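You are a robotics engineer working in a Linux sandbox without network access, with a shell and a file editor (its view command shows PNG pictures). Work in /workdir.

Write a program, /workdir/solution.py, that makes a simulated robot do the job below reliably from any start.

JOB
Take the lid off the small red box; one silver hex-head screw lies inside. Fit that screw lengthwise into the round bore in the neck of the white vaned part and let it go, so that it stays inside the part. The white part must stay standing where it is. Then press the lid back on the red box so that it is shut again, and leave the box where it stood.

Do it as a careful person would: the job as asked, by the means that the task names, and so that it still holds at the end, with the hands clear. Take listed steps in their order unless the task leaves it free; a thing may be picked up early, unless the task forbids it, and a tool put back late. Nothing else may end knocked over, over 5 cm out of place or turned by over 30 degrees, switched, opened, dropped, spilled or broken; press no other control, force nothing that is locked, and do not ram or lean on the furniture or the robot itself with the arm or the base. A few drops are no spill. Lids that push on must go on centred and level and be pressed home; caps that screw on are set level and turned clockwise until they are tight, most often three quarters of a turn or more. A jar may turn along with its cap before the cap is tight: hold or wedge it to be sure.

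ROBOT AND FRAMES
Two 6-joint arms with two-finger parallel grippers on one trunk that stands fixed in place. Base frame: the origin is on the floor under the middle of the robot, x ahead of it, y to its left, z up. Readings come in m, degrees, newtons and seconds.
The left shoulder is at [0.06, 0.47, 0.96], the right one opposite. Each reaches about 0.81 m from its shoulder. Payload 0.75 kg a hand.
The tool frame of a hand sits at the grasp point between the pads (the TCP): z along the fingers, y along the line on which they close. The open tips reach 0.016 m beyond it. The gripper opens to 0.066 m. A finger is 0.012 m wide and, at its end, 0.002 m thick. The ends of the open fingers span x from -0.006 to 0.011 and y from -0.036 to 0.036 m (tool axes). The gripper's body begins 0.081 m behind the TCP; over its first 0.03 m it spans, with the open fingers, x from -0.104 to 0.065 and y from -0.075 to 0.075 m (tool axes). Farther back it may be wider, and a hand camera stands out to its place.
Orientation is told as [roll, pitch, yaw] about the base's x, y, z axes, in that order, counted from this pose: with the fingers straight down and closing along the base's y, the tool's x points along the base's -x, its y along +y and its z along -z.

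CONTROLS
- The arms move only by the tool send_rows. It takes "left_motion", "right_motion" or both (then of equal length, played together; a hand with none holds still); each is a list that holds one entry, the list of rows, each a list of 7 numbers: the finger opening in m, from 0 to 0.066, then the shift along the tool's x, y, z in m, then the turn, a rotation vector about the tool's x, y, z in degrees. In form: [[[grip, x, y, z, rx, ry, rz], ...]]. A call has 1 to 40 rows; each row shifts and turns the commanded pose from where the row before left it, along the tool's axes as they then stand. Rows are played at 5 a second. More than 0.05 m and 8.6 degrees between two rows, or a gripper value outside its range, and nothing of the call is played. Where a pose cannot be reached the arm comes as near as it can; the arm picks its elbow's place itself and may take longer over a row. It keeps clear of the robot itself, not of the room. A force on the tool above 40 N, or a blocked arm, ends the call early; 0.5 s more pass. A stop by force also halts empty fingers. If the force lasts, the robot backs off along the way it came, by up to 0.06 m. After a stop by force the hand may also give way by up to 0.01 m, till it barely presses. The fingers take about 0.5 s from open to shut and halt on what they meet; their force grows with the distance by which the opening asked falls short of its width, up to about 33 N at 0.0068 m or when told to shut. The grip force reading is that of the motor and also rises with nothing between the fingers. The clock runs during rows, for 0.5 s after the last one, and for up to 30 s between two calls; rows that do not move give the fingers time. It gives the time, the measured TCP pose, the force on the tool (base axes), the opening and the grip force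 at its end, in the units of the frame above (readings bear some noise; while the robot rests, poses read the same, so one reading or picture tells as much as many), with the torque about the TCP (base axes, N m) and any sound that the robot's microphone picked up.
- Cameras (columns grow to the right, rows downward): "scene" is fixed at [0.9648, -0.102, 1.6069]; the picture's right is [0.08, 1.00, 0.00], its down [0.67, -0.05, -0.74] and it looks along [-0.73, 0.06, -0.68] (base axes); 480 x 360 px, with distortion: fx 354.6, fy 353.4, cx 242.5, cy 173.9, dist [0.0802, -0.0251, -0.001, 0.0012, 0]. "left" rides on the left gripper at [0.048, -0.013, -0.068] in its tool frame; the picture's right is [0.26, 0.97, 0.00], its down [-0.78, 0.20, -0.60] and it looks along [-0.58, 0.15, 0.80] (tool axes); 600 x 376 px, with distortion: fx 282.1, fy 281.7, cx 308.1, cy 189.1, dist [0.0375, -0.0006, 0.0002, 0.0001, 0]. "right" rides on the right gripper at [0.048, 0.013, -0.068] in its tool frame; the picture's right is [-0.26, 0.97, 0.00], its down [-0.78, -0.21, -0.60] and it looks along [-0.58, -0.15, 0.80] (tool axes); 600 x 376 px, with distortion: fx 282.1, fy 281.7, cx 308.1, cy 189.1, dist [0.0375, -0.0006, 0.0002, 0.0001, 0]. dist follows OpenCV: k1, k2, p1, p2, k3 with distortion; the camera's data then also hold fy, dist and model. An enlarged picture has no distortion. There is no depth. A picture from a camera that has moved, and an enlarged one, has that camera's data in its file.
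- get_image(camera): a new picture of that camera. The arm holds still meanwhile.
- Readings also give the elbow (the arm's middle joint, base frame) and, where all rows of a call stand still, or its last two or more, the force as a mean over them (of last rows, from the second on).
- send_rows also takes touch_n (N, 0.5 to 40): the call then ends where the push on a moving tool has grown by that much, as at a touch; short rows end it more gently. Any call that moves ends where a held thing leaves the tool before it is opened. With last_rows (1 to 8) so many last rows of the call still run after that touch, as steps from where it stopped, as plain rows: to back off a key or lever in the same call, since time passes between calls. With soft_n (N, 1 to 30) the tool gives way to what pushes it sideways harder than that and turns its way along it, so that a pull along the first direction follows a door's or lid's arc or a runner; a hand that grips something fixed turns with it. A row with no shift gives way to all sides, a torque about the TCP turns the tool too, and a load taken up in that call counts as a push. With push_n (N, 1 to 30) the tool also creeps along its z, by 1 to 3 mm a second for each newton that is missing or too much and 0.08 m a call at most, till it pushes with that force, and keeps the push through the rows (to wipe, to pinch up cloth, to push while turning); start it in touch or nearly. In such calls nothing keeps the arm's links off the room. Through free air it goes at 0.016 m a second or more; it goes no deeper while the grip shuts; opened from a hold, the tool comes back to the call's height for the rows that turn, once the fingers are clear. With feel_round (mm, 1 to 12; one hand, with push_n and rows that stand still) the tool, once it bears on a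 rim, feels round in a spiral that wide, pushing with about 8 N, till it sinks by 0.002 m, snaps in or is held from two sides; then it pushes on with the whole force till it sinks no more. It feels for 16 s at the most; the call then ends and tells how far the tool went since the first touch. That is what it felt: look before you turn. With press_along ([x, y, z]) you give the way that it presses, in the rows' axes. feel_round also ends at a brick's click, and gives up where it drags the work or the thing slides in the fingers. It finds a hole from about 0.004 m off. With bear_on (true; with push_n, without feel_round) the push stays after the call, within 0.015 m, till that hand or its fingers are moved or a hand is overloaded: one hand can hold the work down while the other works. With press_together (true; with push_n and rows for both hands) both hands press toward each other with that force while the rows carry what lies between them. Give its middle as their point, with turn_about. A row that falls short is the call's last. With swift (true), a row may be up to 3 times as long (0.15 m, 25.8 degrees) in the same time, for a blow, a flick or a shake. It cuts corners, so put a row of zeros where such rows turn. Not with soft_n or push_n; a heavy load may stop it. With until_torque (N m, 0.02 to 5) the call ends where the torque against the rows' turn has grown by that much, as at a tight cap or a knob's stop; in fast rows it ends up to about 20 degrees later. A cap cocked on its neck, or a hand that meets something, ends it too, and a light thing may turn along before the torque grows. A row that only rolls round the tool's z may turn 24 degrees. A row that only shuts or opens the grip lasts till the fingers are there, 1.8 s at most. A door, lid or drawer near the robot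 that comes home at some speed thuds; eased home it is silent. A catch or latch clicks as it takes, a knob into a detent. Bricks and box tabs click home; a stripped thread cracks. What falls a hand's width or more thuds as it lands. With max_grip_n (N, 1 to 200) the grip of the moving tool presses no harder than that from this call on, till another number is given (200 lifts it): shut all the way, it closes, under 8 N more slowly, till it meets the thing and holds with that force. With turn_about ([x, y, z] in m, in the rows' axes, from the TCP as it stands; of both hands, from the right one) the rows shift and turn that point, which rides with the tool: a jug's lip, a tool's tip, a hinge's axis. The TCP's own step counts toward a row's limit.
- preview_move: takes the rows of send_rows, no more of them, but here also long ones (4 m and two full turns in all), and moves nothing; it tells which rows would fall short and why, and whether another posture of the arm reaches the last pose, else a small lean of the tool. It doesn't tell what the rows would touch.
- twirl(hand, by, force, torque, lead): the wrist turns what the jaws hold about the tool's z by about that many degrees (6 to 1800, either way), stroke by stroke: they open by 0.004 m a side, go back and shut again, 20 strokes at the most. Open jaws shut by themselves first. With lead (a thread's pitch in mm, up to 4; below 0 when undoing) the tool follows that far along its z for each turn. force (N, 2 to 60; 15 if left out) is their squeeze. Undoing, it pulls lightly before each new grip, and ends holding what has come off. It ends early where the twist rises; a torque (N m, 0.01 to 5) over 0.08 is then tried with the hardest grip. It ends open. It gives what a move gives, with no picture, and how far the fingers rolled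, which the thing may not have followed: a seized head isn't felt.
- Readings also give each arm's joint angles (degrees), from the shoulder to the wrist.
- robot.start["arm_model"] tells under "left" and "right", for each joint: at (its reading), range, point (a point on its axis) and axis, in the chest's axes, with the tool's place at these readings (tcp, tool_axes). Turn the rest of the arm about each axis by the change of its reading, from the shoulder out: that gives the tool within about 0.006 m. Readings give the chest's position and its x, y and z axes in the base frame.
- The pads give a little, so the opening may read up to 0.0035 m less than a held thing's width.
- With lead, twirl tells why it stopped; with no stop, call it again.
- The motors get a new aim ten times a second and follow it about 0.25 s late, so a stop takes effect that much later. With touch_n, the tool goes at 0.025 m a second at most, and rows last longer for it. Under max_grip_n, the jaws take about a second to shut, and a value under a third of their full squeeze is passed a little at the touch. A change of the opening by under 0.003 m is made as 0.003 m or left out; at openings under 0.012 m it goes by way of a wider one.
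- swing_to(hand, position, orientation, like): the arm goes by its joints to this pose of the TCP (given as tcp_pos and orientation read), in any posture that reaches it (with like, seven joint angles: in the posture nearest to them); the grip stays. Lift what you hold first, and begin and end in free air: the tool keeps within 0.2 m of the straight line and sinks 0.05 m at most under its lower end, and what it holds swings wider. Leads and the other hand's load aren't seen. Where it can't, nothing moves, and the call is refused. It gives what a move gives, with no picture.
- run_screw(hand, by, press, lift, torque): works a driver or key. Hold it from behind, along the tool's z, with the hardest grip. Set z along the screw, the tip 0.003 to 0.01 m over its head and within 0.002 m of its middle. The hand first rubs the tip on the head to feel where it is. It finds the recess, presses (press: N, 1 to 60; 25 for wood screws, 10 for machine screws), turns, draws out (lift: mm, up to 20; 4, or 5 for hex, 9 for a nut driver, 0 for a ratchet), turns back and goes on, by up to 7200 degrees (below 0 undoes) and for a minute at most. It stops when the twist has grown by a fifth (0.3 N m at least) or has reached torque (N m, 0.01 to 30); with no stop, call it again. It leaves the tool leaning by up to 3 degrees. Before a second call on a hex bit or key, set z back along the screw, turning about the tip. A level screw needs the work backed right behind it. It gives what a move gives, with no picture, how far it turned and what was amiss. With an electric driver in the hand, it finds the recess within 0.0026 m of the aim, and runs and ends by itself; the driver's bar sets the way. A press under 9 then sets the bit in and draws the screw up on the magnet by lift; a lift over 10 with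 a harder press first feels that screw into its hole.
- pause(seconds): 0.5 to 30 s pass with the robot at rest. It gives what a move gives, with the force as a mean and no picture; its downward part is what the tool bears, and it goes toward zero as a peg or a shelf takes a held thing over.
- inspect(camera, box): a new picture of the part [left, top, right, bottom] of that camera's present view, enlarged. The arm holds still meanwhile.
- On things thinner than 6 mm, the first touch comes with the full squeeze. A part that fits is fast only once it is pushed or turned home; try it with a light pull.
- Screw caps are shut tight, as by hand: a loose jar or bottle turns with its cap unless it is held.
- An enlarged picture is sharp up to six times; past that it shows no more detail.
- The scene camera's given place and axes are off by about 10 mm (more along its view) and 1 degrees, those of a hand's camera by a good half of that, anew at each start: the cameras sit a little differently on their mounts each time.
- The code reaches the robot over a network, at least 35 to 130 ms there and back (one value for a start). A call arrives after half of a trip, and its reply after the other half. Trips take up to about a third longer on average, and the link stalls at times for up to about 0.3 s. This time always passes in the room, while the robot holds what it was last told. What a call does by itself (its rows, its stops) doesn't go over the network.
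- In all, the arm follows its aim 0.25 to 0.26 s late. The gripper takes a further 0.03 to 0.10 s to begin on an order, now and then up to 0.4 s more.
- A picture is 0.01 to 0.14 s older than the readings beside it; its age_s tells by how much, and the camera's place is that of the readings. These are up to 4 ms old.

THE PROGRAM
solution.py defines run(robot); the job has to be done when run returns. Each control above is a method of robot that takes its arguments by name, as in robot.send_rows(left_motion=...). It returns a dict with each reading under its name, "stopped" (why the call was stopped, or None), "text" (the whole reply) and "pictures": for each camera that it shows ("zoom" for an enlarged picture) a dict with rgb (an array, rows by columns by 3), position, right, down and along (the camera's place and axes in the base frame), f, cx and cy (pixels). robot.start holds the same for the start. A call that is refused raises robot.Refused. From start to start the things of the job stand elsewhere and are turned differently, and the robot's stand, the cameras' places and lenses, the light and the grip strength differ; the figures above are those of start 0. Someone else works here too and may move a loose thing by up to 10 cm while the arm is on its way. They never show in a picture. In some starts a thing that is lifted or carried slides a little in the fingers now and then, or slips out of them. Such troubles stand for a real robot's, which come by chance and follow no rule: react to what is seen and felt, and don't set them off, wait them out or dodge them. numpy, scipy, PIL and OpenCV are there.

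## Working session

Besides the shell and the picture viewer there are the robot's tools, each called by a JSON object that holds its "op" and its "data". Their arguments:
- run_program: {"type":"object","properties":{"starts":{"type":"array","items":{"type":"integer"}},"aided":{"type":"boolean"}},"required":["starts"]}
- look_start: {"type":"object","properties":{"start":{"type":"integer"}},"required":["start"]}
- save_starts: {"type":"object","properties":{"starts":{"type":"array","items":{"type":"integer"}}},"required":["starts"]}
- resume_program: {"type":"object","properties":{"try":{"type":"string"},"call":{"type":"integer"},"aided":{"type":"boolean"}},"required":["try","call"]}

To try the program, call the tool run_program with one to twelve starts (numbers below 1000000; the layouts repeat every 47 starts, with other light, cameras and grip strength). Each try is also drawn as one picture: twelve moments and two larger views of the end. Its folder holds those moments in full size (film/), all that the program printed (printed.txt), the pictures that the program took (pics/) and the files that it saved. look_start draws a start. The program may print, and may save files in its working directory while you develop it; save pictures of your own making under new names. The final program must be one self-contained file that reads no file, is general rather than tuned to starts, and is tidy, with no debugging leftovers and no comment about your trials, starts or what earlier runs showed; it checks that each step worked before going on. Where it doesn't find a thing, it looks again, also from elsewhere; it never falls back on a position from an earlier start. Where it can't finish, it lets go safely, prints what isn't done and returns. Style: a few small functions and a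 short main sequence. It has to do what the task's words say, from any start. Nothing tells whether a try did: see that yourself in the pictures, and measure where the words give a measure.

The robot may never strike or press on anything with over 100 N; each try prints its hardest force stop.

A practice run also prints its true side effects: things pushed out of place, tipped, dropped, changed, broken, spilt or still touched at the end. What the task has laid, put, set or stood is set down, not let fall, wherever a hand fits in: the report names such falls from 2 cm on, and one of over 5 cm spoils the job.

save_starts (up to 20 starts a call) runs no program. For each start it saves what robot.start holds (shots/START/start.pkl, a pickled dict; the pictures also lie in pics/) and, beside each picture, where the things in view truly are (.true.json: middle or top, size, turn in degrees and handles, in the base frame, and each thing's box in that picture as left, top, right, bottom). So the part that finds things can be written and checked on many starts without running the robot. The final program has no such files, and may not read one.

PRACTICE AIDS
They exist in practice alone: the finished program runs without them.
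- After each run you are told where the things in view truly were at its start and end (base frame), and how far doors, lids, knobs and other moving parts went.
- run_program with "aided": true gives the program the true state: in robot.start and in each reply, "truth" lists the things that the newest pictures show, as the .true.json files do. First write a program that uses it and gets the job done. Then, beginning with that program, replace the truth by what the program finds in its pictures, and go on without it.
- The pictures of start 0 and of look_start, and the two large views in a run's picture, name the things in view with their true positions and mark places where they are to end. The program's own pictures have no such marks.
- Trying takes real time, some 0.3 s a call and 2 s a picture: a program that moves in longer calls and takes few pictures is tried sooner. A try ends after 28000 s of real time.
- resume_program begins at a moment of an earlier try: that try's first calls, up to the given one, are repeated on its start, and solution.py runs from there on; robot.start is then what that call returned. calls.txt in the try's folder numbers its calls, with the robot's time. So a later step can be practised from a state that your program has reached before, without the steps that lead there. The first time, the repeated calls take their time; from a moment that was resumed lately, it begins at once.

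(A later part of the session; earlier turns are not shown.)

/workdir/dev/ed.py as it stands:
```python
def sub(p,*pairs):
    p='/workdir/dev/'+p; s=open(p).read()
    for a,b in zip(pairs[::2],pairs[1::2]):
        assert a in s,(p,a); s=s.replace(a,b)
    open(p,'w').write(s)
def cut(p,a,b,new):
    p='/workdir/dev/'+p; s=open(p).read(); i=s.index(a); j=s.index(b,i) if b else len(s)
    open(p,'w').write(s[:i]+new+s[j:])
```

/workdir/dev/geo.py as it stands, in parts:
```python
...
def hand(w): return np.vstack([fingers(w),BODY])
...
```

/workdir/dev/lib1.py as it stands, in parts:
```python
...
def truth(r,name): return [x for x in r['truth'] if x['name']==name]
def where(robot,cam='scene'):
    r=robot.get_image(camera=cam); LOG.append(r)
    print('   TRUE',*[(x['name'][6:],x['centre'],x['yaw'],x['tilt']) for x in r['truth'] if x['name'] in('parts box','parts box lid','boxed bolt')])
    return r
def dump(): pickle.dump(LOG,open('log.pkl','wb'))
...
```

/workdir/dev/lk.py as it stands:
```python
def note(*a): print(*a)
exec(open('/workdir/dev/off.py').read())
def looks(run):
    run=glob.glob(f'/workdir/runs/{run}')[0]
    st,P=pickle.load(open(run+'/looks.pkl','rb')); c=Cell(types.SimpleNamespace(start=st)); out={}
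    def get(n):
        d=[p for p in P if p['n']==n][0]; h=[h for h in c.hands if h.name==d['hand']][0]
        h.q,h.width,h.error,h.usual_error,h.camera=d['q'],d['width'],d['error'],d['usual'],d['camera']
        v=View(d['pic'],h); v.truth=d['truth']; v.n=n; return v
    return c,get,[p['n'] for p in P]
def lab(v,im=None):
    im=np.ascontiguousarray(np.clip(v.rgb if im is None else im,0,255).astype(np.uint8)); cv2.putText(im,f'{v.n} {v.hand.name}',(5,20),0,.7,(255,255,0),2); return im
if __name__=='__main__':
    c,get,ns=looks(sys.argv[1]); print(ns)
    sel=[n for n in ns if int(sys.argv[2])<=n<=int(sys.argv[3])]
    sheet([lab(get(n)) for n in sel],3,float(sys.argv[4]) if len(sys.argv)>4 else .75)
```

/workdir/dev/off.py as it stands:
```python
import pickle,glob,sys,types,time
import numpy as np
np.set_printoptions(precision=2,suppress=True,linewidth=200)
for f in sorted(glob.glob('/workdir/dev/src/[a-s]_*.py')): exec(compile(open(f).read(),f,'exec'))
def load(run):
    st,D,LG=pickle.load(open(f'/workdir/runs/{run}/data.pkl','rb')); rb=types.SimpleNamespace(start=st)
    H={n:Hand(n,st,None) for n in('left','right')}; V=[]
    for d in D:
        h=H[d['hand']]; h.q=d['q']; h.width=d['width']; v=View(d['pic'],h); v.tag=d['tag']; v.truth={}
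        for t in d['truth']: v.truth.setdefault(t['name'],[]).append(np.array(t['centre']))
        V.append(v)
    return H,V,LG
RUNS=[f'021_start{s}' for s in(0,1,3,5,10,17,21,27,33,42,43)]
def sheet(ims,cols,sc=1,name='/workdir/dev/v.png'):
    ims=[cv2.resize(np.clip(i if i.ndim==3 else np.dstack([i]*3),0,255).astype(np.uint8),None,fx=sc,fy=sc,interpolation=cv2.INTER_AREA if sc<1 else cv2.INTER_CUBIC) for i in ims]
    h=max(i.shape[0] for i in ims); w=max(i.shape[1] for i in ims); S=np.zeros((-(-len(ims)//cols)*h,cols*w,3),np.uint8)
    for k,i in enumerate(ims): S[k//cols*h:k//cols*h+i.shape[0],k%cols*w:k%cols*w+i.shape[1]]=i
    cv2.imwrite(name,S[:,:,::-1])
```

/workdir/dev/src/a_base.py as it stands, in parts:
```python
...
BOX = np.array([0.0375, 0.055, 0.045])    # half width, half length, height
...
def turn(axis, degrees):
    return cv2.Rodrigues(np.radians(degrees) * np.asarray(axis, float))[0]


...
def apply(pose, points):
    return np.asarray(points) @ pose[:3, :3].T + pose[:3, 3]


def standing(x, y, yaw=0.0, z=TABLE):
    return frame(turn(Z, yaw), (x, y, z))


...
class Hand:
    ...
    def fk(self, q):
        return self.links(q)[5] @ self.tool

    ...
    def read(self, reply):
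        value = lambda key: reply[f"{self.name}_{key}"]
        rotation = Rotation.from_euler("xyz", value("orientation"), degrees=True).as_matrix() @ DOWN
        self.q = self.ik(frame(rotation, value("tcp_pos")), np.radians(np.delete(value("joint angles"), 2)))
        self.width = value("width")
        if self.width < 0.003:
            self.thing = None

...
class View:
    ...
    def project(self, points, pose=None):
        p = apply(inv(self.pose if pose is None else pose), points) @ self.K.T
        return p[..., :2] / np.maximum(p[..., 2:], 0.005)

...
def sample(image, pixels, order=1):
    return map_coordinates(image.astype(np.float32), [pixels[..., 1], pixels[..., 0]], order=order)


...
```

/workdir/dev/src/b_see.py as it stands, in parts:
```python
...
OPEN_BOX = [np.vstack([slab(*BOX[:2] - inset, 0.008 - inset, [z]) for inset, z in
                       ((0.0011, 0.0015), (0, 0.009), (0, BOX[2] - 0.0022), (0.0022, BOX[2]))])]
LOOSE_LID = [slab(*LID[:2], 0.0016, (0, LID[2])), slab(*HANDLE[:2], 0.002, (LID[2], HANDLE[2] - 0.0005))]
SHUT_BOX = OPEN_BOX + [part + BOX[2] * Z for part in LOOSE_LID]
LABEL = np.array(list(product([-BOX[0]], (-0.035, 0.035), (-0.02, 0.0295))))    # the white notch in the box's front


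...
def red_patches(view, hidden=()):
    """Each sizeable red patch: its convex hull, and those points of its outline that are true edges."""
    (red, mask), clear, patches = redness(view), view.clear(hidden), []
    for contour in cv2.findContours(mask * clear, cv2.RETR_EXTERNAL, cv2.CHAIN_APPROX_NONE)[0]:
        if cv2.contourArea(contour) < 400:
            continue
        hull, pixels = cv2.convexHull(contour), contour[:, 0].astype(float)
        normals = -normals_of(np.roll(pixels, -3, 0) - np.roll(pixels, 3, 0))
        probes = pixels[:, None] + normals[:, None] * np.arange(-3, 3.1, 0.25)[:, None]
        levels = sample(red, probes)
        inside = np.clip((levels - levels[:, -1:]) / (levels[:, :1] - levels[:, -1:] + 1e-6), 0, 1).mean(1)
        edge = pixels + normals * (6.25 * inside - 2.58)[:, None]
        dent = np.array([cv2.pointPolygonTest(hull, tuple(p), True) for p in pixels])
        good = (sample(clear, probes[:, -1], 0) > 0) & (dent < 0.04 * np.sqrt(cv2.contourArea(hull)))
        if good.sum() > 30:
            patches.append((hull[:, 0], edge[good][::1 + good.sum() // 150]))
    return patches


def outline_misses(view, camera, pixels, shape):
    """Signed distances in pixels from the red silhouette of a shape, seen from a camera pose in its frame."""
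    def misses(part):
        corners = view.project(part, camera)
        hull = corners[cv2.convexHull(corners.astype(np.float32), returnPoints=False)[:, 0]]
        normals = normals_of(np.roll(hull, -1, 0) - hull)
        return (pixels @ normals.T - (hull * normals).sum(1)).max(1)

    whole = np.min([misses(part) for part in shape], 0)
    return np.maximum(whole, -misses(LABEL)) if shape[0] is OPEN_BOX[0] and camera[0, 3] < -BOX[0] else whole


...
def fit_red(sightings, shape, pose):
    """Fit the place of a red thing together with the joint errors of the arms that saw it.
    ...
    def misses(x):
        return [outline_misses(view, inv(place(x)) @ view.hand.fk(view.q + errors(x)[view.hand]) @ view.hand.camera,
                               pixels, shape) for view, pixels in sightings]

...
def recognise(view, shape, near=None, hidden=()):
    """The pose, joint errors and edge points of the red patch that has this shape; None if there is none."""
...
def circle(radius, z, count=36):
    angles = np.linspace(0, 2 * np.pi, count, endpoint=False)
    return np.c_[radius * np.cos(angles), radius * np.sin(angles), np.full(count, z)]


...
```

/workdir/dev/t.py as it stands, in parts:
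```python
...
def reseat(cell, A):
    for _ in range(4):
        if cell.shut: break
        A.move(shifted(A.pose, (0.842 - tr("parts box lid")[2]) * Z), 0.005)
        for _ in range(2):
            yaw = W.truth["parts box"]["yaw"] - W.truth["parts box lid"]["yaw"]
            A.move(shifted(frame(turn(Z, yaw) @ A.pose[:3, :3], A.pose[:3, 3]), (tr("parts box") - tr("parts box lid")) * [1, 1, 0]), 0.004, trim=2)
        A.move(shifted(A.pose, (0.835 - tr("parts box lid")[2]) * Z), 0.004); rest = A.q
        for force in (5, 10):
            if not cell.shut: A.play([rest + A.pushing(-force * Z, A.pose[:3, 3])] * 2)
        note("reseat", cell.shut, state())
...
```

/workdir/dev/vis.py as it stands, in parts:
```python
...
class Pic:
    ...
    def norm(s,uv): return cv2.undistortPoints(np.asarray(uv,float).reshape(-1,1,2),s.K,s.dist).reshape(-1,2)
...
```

View /workdir/dev/v.png

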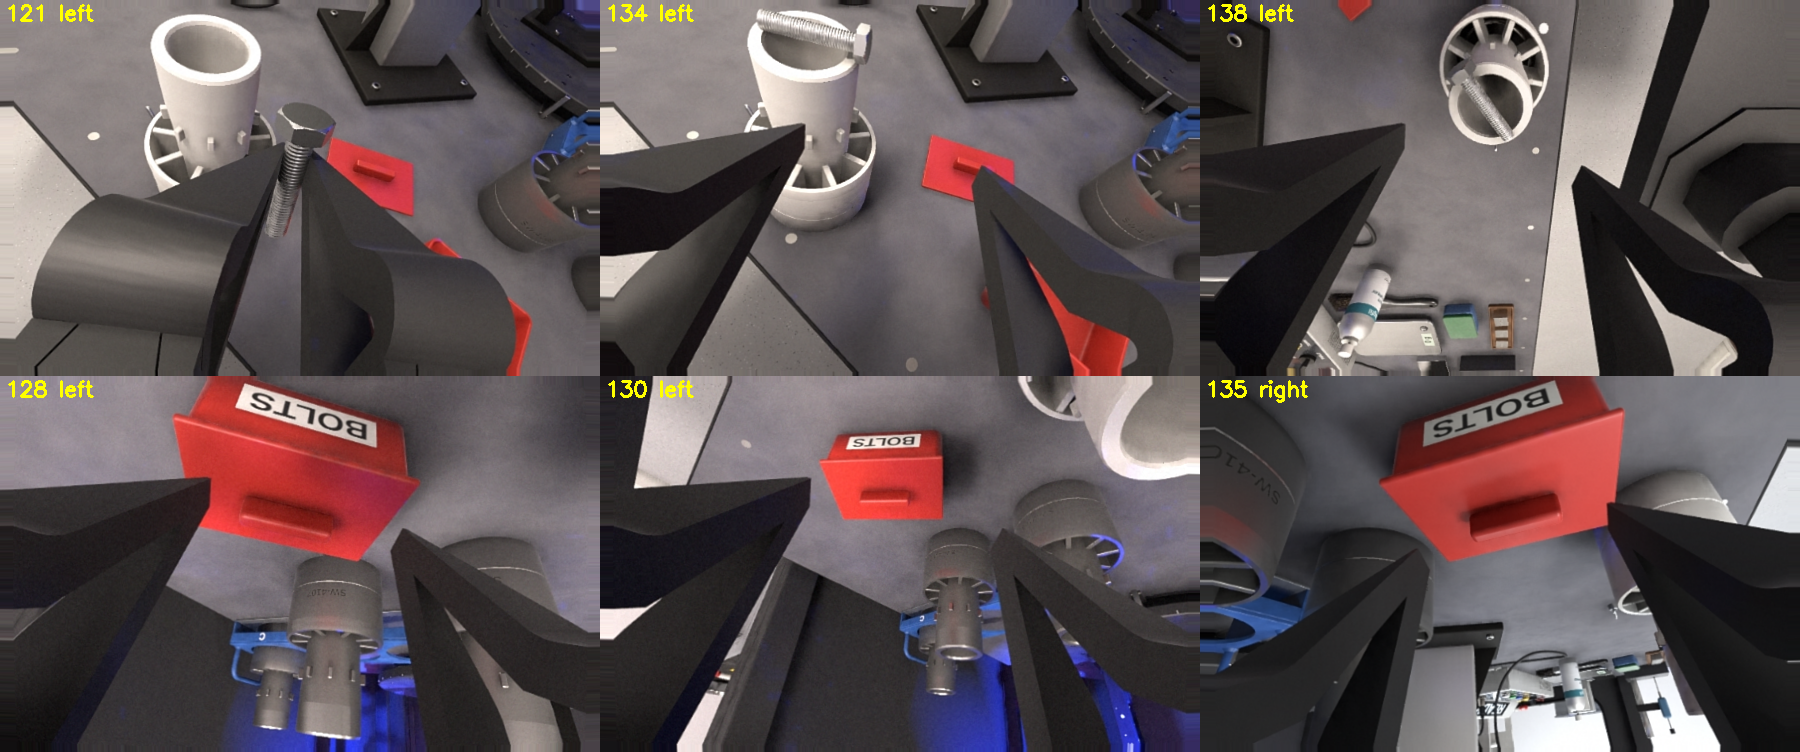

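```bash
cd /workdir && cat > /tmp/e.py <<'E'
exec(open('/workdir/dev/lk.py').read().split("if __name__")[0])
def note(*a): pass
ims=[]
for run,ns in (('109_start20',(80,117+2,128)),('109_start27',(55,64,91,135))):
    c,get,al=looks(run)
    for n in ns:
        v=get(n); B=v.truth['parts box']; box=standing(*B['centre'][:2],B['yaw']+90); v.hand.error=v.hand.usual_error
        im=lab(v)
        for hull,pix in red_patches(v):
            pose,err,miss=fit_red([(v,pix)],SHUT_BOX,box)
            cam=v.hand.fk(v.q+err[v.hand])@v.hand.camera
            seen=v.project(apply(pose,np.vstack(SHUT_BOX)),cam)
            m=outline_misses(v,inv(pose)@cam,pix,SHUT_BOX)
            print(run,n,len(pix),round(miss,2),round(cv2.contourArea(hull)/cv2.contourArea(cv2.convexHull(seen.astype(np.float32))),2),np.degrees(err[v.hand]-v.hand.usual_error),(pose-box)[:2,3]*1e3, recognise(v,SHUT_BOX,box) is not None)
            for p,mm in zip(pix,m): cv2.circle(im,tuple(np.round(p).astype(int)),1,(0,255,0) if abs(mm)<1.2 else (255,255,0),-1)
            cv2.polylines(im,[cv2.convexHull(v.project(apply(pose,LABEL),cam).astype(np.int32))],True,(0,200,255))
        ims.append(im)
sheet(ims[:6],3,1)
E
python3 /tmp/e.py
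```

```text
109_start20 80 128 1.54 1.0 [ 0.06 -2.19 -0.21 -0.12  3.66 -2.5 ] [ 5.25 -4.22] False
109_start20 119 129 0.73 1.0 [-0.03 -0.05 -0.02  0.11 -0.02  0.05] [-0.18 -3.42] False
109_start20 128 126 0.71 0.98 [-0.03 -0.1  -0.01  0.12  0.06  0.04] [-0.1  -3.41] False
109_start27 55 133 4.74 0.88 [ 0.01 -1.62 -0.28  9.6  10.24 -0.03] [-66.92  -7.04] False
109_start27 64 132 2.87 0.85 [ 0.04 -1.86 -0.25 12.68 12.17 -0.03] [-87.73  -6.54] False
109_start27 91 134 0.52 0.99 [-0.01  0.02  0.01  0.28 -0.    0.06] [1.74 2.84] False
109_start27 135 46 8.1 0.02 [ 0.25  0.37  0.14 -0.22 -0.16 -0.23] [108.36  -2.1 ] False
109_start27 135 133 4.72 0.88 [-0.04 -1.59 -0.33 -9.44  9.79  0.04] [-14.87 -61.82] False
```

View /workdir/dev/v.png

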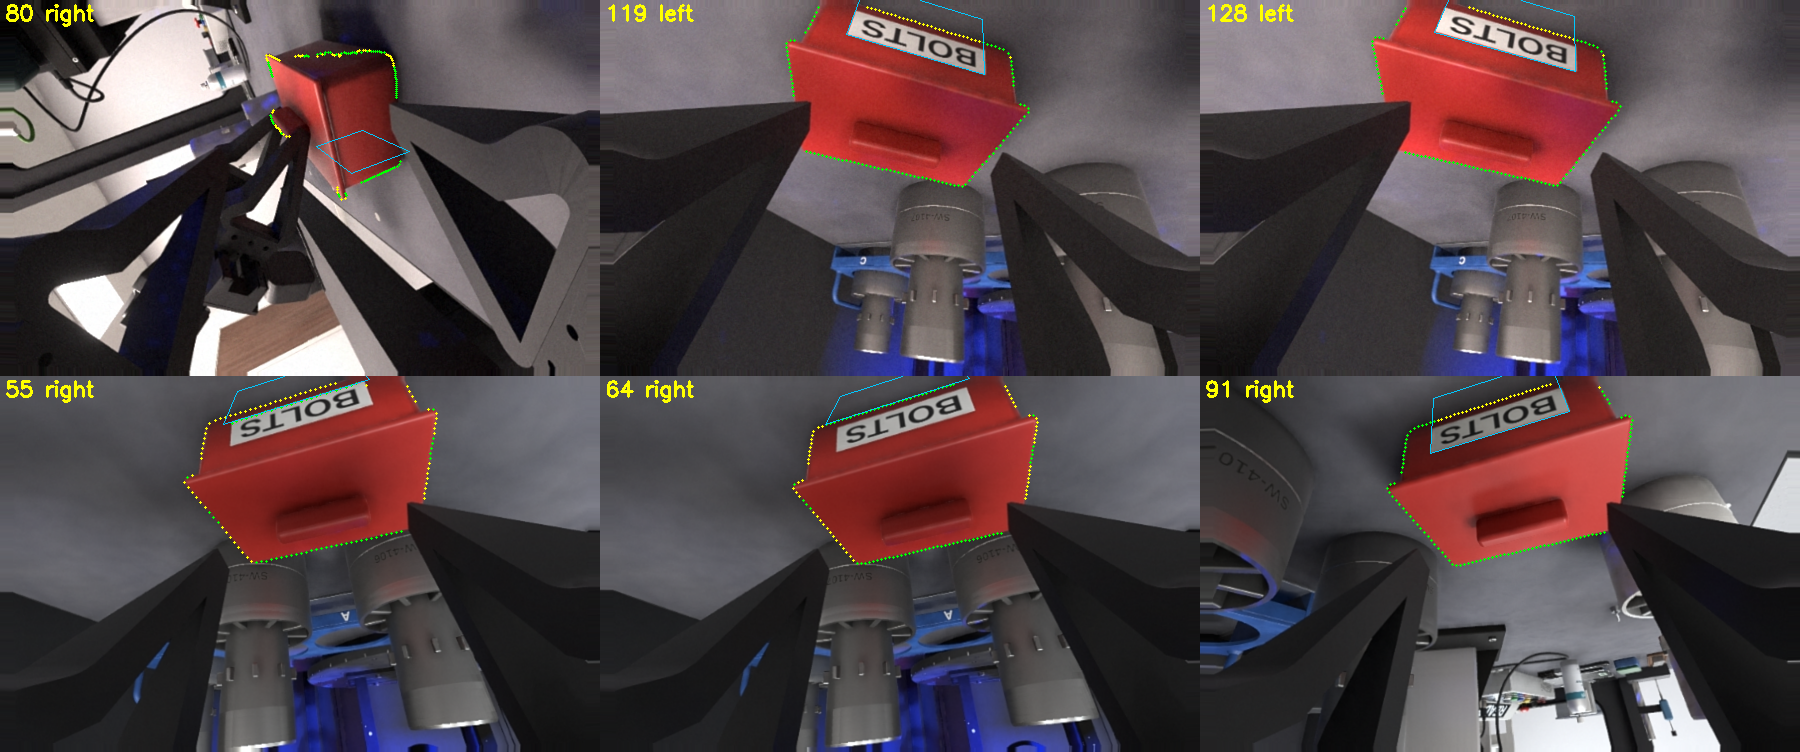

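```bash
cd /workdir && cat > dev/ev.py <<'E'
exec(open('/workdir/dev/lk.py').read().split("if __name__")[0])
def note(*a): pass
MODE=sys.argv[1]
src=open('/workdir/dev/src/b_see.py').read()
if 'S' in MODE: src=src.replace("good = (sample(clear","good = (levels[:, 0] - levels[:, -1] > 14) & (sample(clear")
if 'C' in MODE: src=src.replace("dent < 0.04 * np.sqrt(cv2.contourArea(hull))","dent < 2").replace("shape[0] is OPEN_BOX[0] and","False and")
if 'B' in MODE: src=src.replace("np.maximum(whole, -misses(LABEL))","(lambda l: np.where(np.abs(l) < np.abs(whole), l, whole))(np.maximum(whole, -misses(LABEL)))")
exec(src)
out={}
for f in sorted(glob.glob('/workdir/runs/*/looks.pkl')):
    run=f.split('/')[-2]
    if run[:3] not in sys.argv[2].split(','): continue
    try: c,get,ns=looks(run)
    except Exception as e: continue
    for n in ns:
        v=get(n); T=v.truth; B,L=T.get('parts box'),T.get('parts box lid')
        if not B or not L or B['old'] or v.width<0.06 or not v.hand.usual_error.any(): continue
        v.hand.error=v.hand.usual_error
        box=standing(*B['centre'][:2],B['yaw']+90); cen=box[:3,3]+.035*Z
        if norm(v.pose[:3,3]-cen)>.24 or norm(v.project(cen)-v.project(apply(v.pose@inv(v.hand.camera),v.hand.camera[:3,3]*[1,0,1]+.17*turn(Y,-21)@Z)))>50: continue
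        shut=norm(np.subtract(B['centre'],L['centre'])[:2])<0.01
        hid=[] if shut else [apply(standing(*L['centre'][:2],L['yaw']+90),np.vstack(LOOSE_LID))]
        r=recognise(v,SHUT_BOX if shut else OPEN_BOX,box,hid)
        out[run,n]=None if r is None else ((r[0]-box)[:2,3]*1e3,np.degrees(np.abs(r[1]-v.hand.usual_error).max()),len(r[2]))
pickle.dump(out,open(f'/tmp/ev_{MODE}.pkl','wb'))
ok=[o for o in out.values() if o]
print(MODE,len(out),'fail',len(out)-len(ok),'err>2',sum(o[1]>2 for o in ok),'rms err',np.sqrt(np.mean([o[1]**2 for o in ok])).round(2),'rms off',np.sqrt(np.mean([o[0]**2 for o in ok],0)))
print('  ',[(k[0][:3]+k[0][9:],k[1],o and round(o[1],1)) for k,o in out.items() if o is None or o[1]>2])
E
export OMP_NUM_THREADS=1; (python3 dev/ev.py A 092,095,109; python3 dev/ev.py BS 092,095,109) & (python3 dev/ev.py CS 092,095,109; python3 dev/ev.py C 092,095,109); wait
```

```text
CS 146 fail 3 err>2 1 rms err 0.63 rms off [4.02 5.49]
   [('0953', 78, None), ('0953', 145, np.float64(3.0)), ('0954', 148, None), ('1093', 76, None)]
A 146 fail 21 err>2 0 rms err 0.56 rms off [4.27 5.8 ]
   [('0926', 50, None), ('0956', 51, None), ('10920', 80, None), ('10920', 119, None), ('10920', 128, None), ('10920', 137, None), ('10920', 146, None), ('10927', 55, None), ('10927', 64, None), ('10927', 91, None), ('10927', 101, None), ('10927', 111, None), ('10927', 121, None), ('10927', 128, None), ('10927', 135, None), ('10927', 142, None), ('10927', 149, None), ('10927', 156, None), ('10927', 163, None), ('10927', 170, None), ('1093', 76, None)]
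C 146 fail 2 err>2 2 rms err 0.69 rms off [4.04 5.52]
   [('0952', 59, np.float64(2.6)), ('0953', 145, np.float64(3.0)), ('0954', 148, None), ('1093', 76, None)]
BS 146 fail 1 err>2 1 rms err 0.59 rms off [4.08 5.45]
   [('0953', 145, np.float64(3.0)), ('1093', 76, None)]
```

```bash
cd /workdir && python3 - <<'E'
exec(open('/workdir/dev/ed.py').read())
sub('src/b_see.py',"good = (sample(clear, probes[:, -1], 0) > 0) & (dent < 0.04 * np.sqrt(cv2.contourArea(hull)))","good = (levels[:, 0] - levels[:, -1] > 14) & (sample(clear, probes[:, -1], 0) > 0) & (dent < 2)",
"""LABEL = np.array(list(product([-BOX[0]], (-0.035, 0.035), (-0.02, 0.0295))))    # the white notch in the box's front
""","","""    whole = np.min([misses(part) for part in shape], 0)
    return np.maximum(whole, -misses(LABEL)) if shape[0] is OPEN_BOX[0] and camera[0, 3] < -BOX[0] else whole
""","""    return np.min([misses(part) for part in shape], 0)
""")
s=open('/tmp/e.py').read()
s=s.replace("(('109_start20',(80,117+2,128)),('109_start27',(55,64,91,135)))","(('095_start3',(78,145)),('095_start4',(148,)),('109_start3',(76,)),('109_start20',(80,)),('109_start27',(55,)))")
s=s.replace("            cv2.polylines","            0 and cv2.polylines")
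open('/tmp/e.py','w').write(s)
E
python3 /tmp/e.py
```

```text
095_start3 78 120 0.28 1.02 [-0.03 -0.31  0.39  1.18  0.68  0.08] [-0.39 -2.02] False
095_start3 145 118 0.21 0.9 [ 0.02  0.69  0.53 -6.22  0.09  4.6 ] [14.74  3.88] True
095_start4 148 128 0.31 0.98 [ 0.03 -0.06  0.07 -0.31  0.67 -0.25] [-1.44  6.16] False
109_start3 76 102 0.47 1.06 [-0.13 -0.62  0.52  0.46  1.64 -0.13] [-4.08 -6.01] False
109_start20 80 97 0.38 0.93 [ 0.01 -0.02 -0.03 -0.16  0.64 -0.38] [-1.52 -3.19] True
109_start27 55 121 0.16 0.98 [-0.01 -0.2   0.14  0.42  0.64 -0.06] [-1.47 -0.38] True
```

View /workdir/dev/v.png

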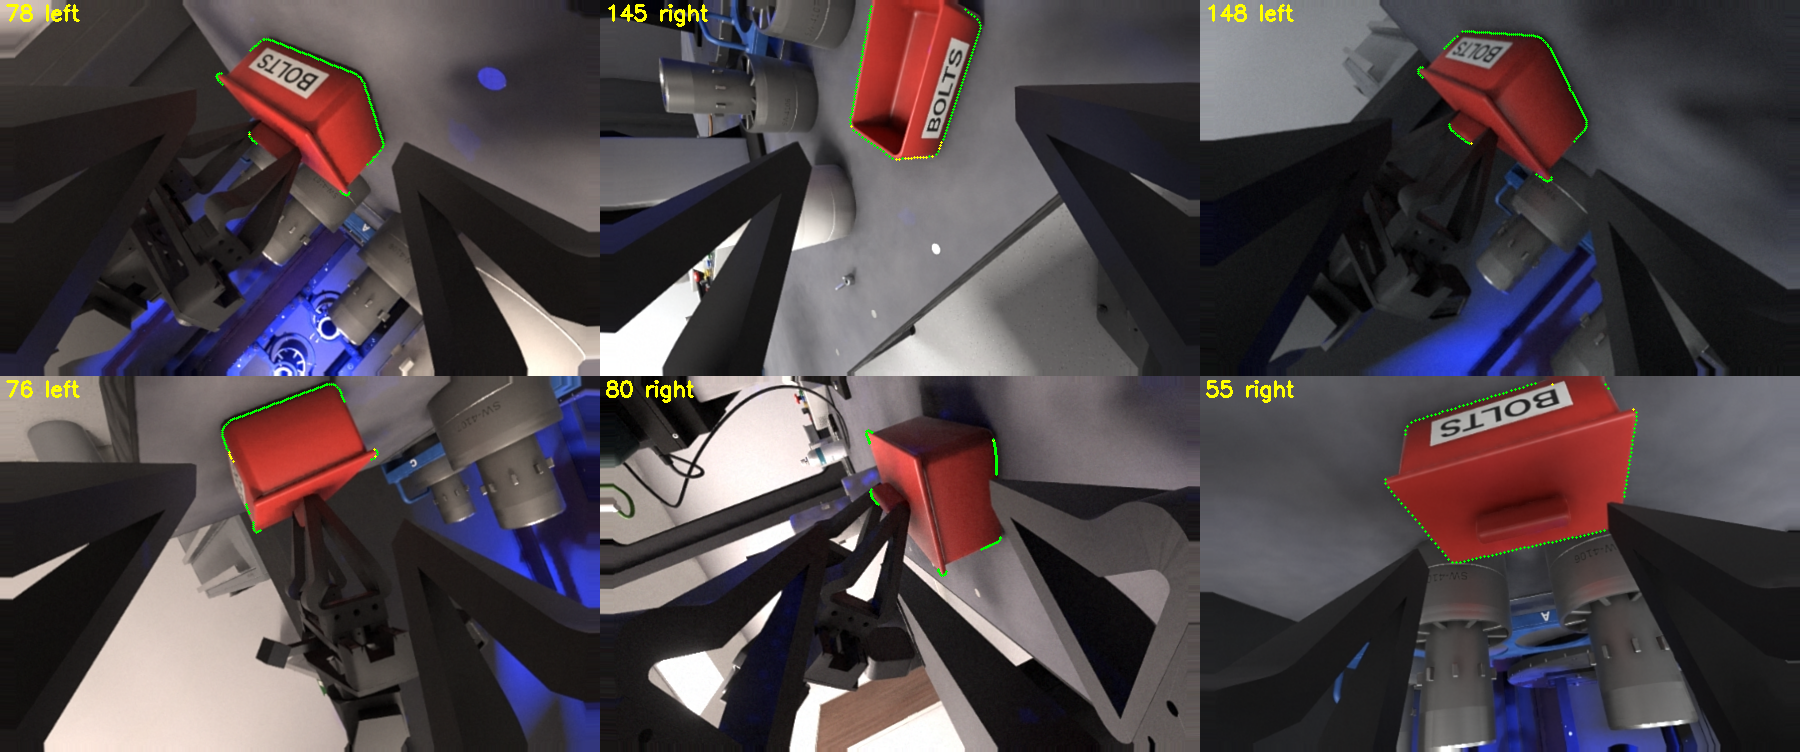

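```bash
cd /workdir && wc -l dev/src/*.py && cat dev/src/a_base.py
```

```text
  331 dev/src/a_base.py
  262 dev/src/b_see.py
  206 dev/src/c_room.py
  151 dev/src/d_plan.py
  148 dev/src/e_look.py
  307 dev/src/f_job.py
 1405 total
"""Open the red box, drop its screw into the bore of the white part, and shut the box again."""
import re
from functools import cache
from itertools import islice, product

import cv2
import numpy as np
from numpy.linalg import inv, norm
from scipy.ndimage import distance_transform_edt, map_coordinates
from scipy.optimize import least_squares
from scipy.spatial import cKDTree
from scipy.spatial.transform import Rotation

TABLE = 0.78                          # height of the bench; all lengths in m
BOX = np.array([0.0375, 0.055, 0.045])    # half width, half length, height
LID = np.array([0.0393, 0.0568, 0.0035])
HANDLE = np.array([0.005, 0.025, 0.020])
FLOOR, WALL = 0.004, 0.003            # thickness of the box's floor and walls
SCREW, HEAD = 0.058, 0.017            # the screw's length, and its head across the flats
PART_TOP, NECK, BORE = TABLE + 0.16, 0.029, 0.0215
OPEN, PINCH, PRY = 0.066, 0.022, 0.026    # openings of the fingers: wide, round the screw, and for prying
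TIP = np.array([0.003, 0.0, 0.016])   # middle of the fingertips in the tool frame
X, Y, Z = np.eye(3)
DOWN = np.diag([-1.0, 1.0, -1.0])     # the tool's axes with the fingers straight down
STIFFNESS = np.degrees([2.9, 4.3, 4.5, 1.05, 0.95, 1.0])    # of the joints, in N m/rad


class Trouble(Exception):
    """A step did not work out; it may be tried again."""


# ---------------------------------------------------------------- geometry

def frame(rotation=np.eye(3), position=(0, 0, 0)):
    pose = np.eye(4)
    pose[:3, :3], pose[:3, 3] = rotation, position
    return pose


def turn(axis, degrees):
    return cv2.Rodrigues(np.radians(degrees) * np.asarray(axis, float))[0]


def spin(rotation):
    return Rotation.from_matrix(rotation).as_rotvec()


def shifted(pose, by):
    return frame(pose[:3, :3], pose[:3, 3] + by)


def apply(pose, points):
    return np.asarray(points) @ pose[:3, :3].T + pose[:3, 3]


def standing(x, y, yaw=0.0, z=TABLE):
    return frame(turn(Z, yaw), (x, y, z))


def yaw_of(pose):
    return np.degrees(np.arctan2(pose[1, 0], pose[0, 0]))


def distance(a, b):
    return norm(a[:3, 3] - b[:3, 3])


def pointing(azimuth, lean, roll=0.0):
    """Tool axes with the fingers leaning out of the vertical toward an azimuth."""
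    return turn(Z, azimuth) @ turn(Y, -lean) @ DOWN @ turn(Z, roll)


def tip_at(rotation, point):
    return frame(rotation, point - rotation @ TIP)


def between(a, b, share):
    w = spin(a[:3, :3].T @ b[:3, :3])
    return frame(a[:3, :3] @ cv2.Rodrigues(w * share)[0], a[:3, 3] + share * (b[:3, 3] - a[:3, 3]))


def steps(a, b, length, degrees):
    angle = np.degrees(norm(spin(a[:3, :3].T @ b[:3, :3])))
    n = int(max(distance(a, b) / length, angle / degrees)) + 1
    return [between(a, b, (i + 1) / n) for i in range(n)]


# ---------------------------------------------------------------- the arms

class Hand:
    """One arm. q is what its motors read; pose is where the tool truly is, once calibrated."""

    def __init__(self, name, start, call):
        self.name, self.call = name, call
        model, joints = start["arm_model"][name], [0, 1, 3, 4, 5, 6]
        chest = frame(np.transpose(start["chest axes"]), start["chest position"])
        self.points = apply(chest, np.array(model["point"])[joints])
        axes = np.array(model["axis"])[joints] @ chest[:3, :3].T
        self.axes = axes / norm(axes, axis=1, keepdims=True)
        self.twists = np.zeros((6, 4, 4))
        self.twists[:, :3, :3] = np.cross(np.eye(3), self.axes[:, None])
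        self.twists[:, :3, 3] = np.cross(self.points, self.axes)
        self.rest = np.radians(model["at"])[joints]
        self.limits = np.radians(model["range"])[joints]
        self.tool = chest @ frame(Rotation.from_matrix(np.transpose(model["tool_axes"])).as_matrix(), model["tcp"])
        self.side = np.sign(self.points[1, 1])
        self.error = self.usual_error = np.zeros(6)
        self.thing, self.hold = None, frame()    # what the fingers hold, and its pose in the tool frame
        self.read(start)
        self.aim, self.grip = self.fk(self.q), OPEN
        self.mount = inv(self.aim) @ camera_pose(start["pictures"][name])
        self.camera = self.mount

    def links(self, q):
        a = (q - self.rest)[:, None, None]
        links = np.eye(4) + np.sin(a) * self.twists + (1 - np.cos(a)) * (self.twists @ self.twists)
        for i in range(1, 6):
            links[i] = links[i - 1] @ links[i]
        return links

    def fk(self, q):
        return self.links(q)[5] @ self.tool

    def pivots(self, q):
        links = self.links(q)
        rotate = lambda v: np.einsum("nij,nj->ni", links[:, :3, :3], v)
        return rotate(self.points) + links[:, :3, 3], rotate(self.axes)

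    def jacobian(self, q, point):
        points, axes = self.pivots(q)
        return np.vstack([np.cross(axes, point - points).T, axes.T])

    def ik(self, goal, q):
        for _ in range(40):
            pose = self.fk(q)
            miss = np.r_[goal[:3, 3] - pose[:3, 3], spin(goal[:3, :3] @ pose[:3, :3].T)]
            if norm(miss) < 1e-5:
                break
            J = self.jacobian(q, pose[:3, 3])
            step = np.linalg.solve(J.T @ J + 1e-5 * np.eye(6), J.T @ miss)
            q = q + step * min(1, 0.4 / np.abs(step).max())
        return q

    def lags(self, q):
        """How far each joint rests from its command under the hand's weight, and trails it by friction."""
        load = self.jacobian(q, apply(self.fk(q), -0.13 * Z))[2]
        return (np.radians([0, 0.27, -0.38, 0, 0, 0] + [0, 3.6, 0, 6, 2.8, 0] * load),
                np.radians([0.21, 0.17, 0.54, 0.18, 0.3, 0.25] + [0, 2.26, 0, 3.2, 0, 0] * np.abs(load)))

    def reaches(self, goal, stretch=0.592):
        return 0.25 < norm(goal[:3, 3] - 0.2 * goal[:3, 2] - self.points[1]) < stretch

    def azimuth(self, point):
        return np.degrees(np.arctan2(point[1] - self.points[1, 1], point[0] - self.points[1, 0]))

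    def posture(self, goal):
        """True joint angles for a pose, elbow up and forearm little rolled; None if there are none."""
        if not self.reaches(goal):
            return None
        base = np.radians(self.azimuth(goal[:3, 3] - 0.2 * goal[:3, 2])) * self.axes[0, 2]
        for bend, roll in product((1.0, -0.5), (0, 2, -2)):
            q = self.ik(goal, np.array([base, 0.4, 1.4, 0, bend, roll]))
            if np.cos(q[3]) < 0:
                q[3:] = q[3] + np.pi, -q[4], q[5] + np.pi
            q = (q + np.pi) % (2 * np.pi) - np.pi
            if np.abs(self.fk(q) - goal).max() < 1e-3 and q[2] > 0.3:
                return q if np.all((self.limits - (q - self.usual_error)[:, None]) * [-1, 1] > 0.1) else None
        return None

    def read(self, reply):
        value = lambda key: reply[f"{self.name}_{key}"]
        rotation = Rotation.from_euler("xyz", value("orientation"), degrees=True).as_matrix() @ DOWN
        self.q = self.ik(frame(rotation, value("tcp_pos")), np.radians(np.delete(value("joint angles"), 2)))
        self.width = value("width")
        if self.width < 0.003:
            self.thing = None

    @property
    def angles(self):
        return self.q + self.error

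    @property
    def pose(self):
        return self.fk(self.angles)

    @property
    def load(self):
        return apply(self.hold, POINTS[self.thing])

    @property
    def command(self):
        return self.ik(self.aim, self.q)

    def settle(self, q):
        """Let the robot itself swing to these joint readings, so that the commanded pose is known again."""
        self.aim = self.fk(q)
        orientation = Rotation.from_matrix(self.aim[:3, :3] @ DOWN).as_euler("xyz", degrees=True)
        self.call("swing_to", hand=self.name, position=self.aim[:3, 3].tolist(), orientation=orientation.tolist(),
                  like=np.insert(np.degrees(q), 2, 0).tolist())

    def play(self, path, **options):
        """Lead the commanded pose along a path of joint angles."""
        rows = []
        for q in path:
            for pose in steps(self.aim, self.fk(q), 0.045, 8):
                step, self.aim = inv(self.aim) @ pose, pose
                rows.append([self.grip, *step[:3, 3].tolist(), *np.degrees(spin(step[:3, :3])).tolist()])
        for first in range(0, len(rows), 40):
            reply = self.call("send_rows", **{f"{self.name}_motion": [rows[first:first + 40]]}, **options)
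            if reply["stopped"]:
                self.aim = self.fk(self.q)
                raise Trouble(reply["stopped"])
            if "out of reach" in reply["text"]:
                self.settle(self.q)
                raise Trouble(f"the {self.name} arm fell short of its way")

    def move(self, goal, step=0.02, trim=0):
        """Go straight to a pose, leading each joint by its lag; then trim what is left, so many times."""
        q, lag, path = self.q, self.command - self.q, []
        for pose in steps(self.pose, goal, step, 250 * step):
            last, q = q, self.ik(pose, q + self.error) - self.error
            sag, friction = self.lags(q)
            lag = lag + np.clip(np.abs(q - last) / 7e-4, 0, 1) * (sag + friction * np.sign(q - last) - lag)
            path.append(q + lag)
        self.play(path)
        for _ in range(trim):
            if distance(self.pose, goal) < 0.0007:
                break
            miss, lag = q - self.q, self.command - self.q
            lead = np.where(miss > 0, np.maximum(lag, sag + 0.7 * friction), np.minimum(lag, sag - 0.7 * friction))
            self.play([np.where(np.abs(miss) > 5e-4, q + lead, self.q + lag)])

    def swing(self, *postures):
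        """Go by the joints through these postures."""
        path, last = [self.command], self.q
        for q in np.array(postures) - self.error:
            sag, friction = self.lags(q)
            end, last = q + sag + friction * np.sign(q - last), q
            path += list(np.linspace(path[-1], end, int(np.abs(end - path[-1]).sum() / 0.12) + 2))
        self.play(path[2:])

    def pushing(self, force, point):
        """How far the command must lead the joints for the hand to exert this force at a point."""
        bend = self.jacobian(self.angles, point)[:3].T @ force / STIFFNESS
        sag, friction = self.lags(self.q)
        return bend + sag + friction * np.clip(bend / 0.005, -1, 1)

    def relax(self):
        self.play([self.q + self.lags(self.q)[0]])

    def jaws(self, width):
        if width != self.grip:
            self.grip = width
            self.play([self.command])

    def look(self):
        return View(self.call("get_image", camera=self.name)["pictures"][self.name], self)


# ---------------------------------------------------------------- pictures

def camera_pose(picture):
    axes = np.transpose([picture["right"], picture["down"], picture["along"]])
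    return frame(Rotation.from_matrix(axes).as_matrix(), picture["position"])


class View:
    """A hand camera's picture, freed of distortion, with the joint angles at which it was taken."""

    def __init__(self, picture, hand):
        f = picture["f"]
        self.K = np.array([[f, 0, picture["cx"]], [0, picture.get("fy", f), picture["cy"]], [0, 0, 1]])
        self.size = np.array(picture["rgb"].shape[1::-1])
        maps = cv2.initUndistortRectifyMap(self.K, np.array(picture.get("dist", [0.0] * 5)), None, self.K,
                                           self.size.tolist(), cv2.CV_32FC1)
        self.rgb = cv2.remap(picture["rgb"].astype(np.float32), *maps, cv2.INTER_LINEAR, borderMode=cv2.BORDER_REPLICATE)
        self.grey = cv2.GaussianBlur(self.rgb[..., 1], (0, 0), 0.7)
        self.valid = (np.min(maps, 0) > 2) & (maps[0] < self.size[0] - 3) & (maps[1] < self.size[1] - 3)
        self.hand, self.width = hand, hand.width
        self.q = hand.ik(camera_pose(picture) @ inv(hand.mount), hand.q)

    @property
    def pose(self):
        return self.hand.fk(self.q + self.hand.error) @ self.hand.camera

    def project(self, points, pose=None):
        p = apply(inv(self.pose if pose is None else pose), points) @ self.K.T
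        return p[..., :2] / np.maximum(p[..., 2:], 0.005)

    def onto(self, pixels, z):
        """Where the rays of these pixels meet the level plane at height z."""
        pose = self.pose
        rays = np.c_[pixels, np.ones(len(pixels))] @ (pose[:3, :3] @ inv(self.K)).T
        return pose[:3, 3] + rays * (z - pose[2, 3]) / np.minimum(rays[:, 2:], -1e-3)

    def covered(self, points, margin=2):
        """Mask of what a convex body, given by its points, covers of the picture."""
        mask, points = np.zeros(self.valid.shape, np.uint8), points[apply(inv(self.pose), points)[:, 2] > 0.015]
        if len(points) > 2:
            cv2.fillConvexPoly(mask, cv2.convexHull(self.project(points).astype(np.int32)), 1)
        return cv2.dilate(mask, np.ones((2 * margin + 1,) * 2)) > 0

    def clear(self, bodies=()):
        """Mask of the pixels that are hidden neither by this hand's fingers nor by the given bodies."""
        tool = self.pose @ inv(self.hand.camera)
        fingers = [self.covered(apply(tool, finger_points(self.width, [side]))) for side in (1, -1)]
        return self.valid & ~np.any(fingers + [self.covered(body, 6) for body in bodies], 0)


def sample(image, pixels, order=1):
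    return map_coordinates(image.astype(np.float32), [pixels[..., 1], pixels[..., 0]], order=order)


def normals_of(tangents):
    return tangents[..., ::-1] * [1, -1] / (norm(tangents, axis=-1, keepdims=True) + 1e-9)


def fit_edges(grey, usable, contour, x, spread):
    """Adjust x till a contour lies on dark-to-bright edges; gives x and the share of it that does."""
    first = x
    for reach in (5, 3, 2):
        pixels, normals = contour(x)
        probes = pixels[:, None] + normals[:, None] * np.arange(-reach, reach + 0.1, 0.25)[:, None]
        rise = sample(grey, probes + 0.7 * normals[:, None]) - sample(grey, probes - 0.7 * normals[:, None])
        found = probes[np.arange(len(pixels)), rise.argmax(1)]
        good = (rise.max(1) > 4) & (sample(usable, probes, 0).min(1) > 0)
        misses = lambda y: ((contour(y)[0] - found) * normals).sum(1)[good]
        x = least_squares(lambda y: np.r_[misses(y), 0.5 * (y - first) / spread], x,
                          loss="cauchy", f_scale=0.5, x_scale=spread, max_nfev=15).x
    return x, (np.abs(misses(x)) < 0.8).sum() / len(pixels)
```

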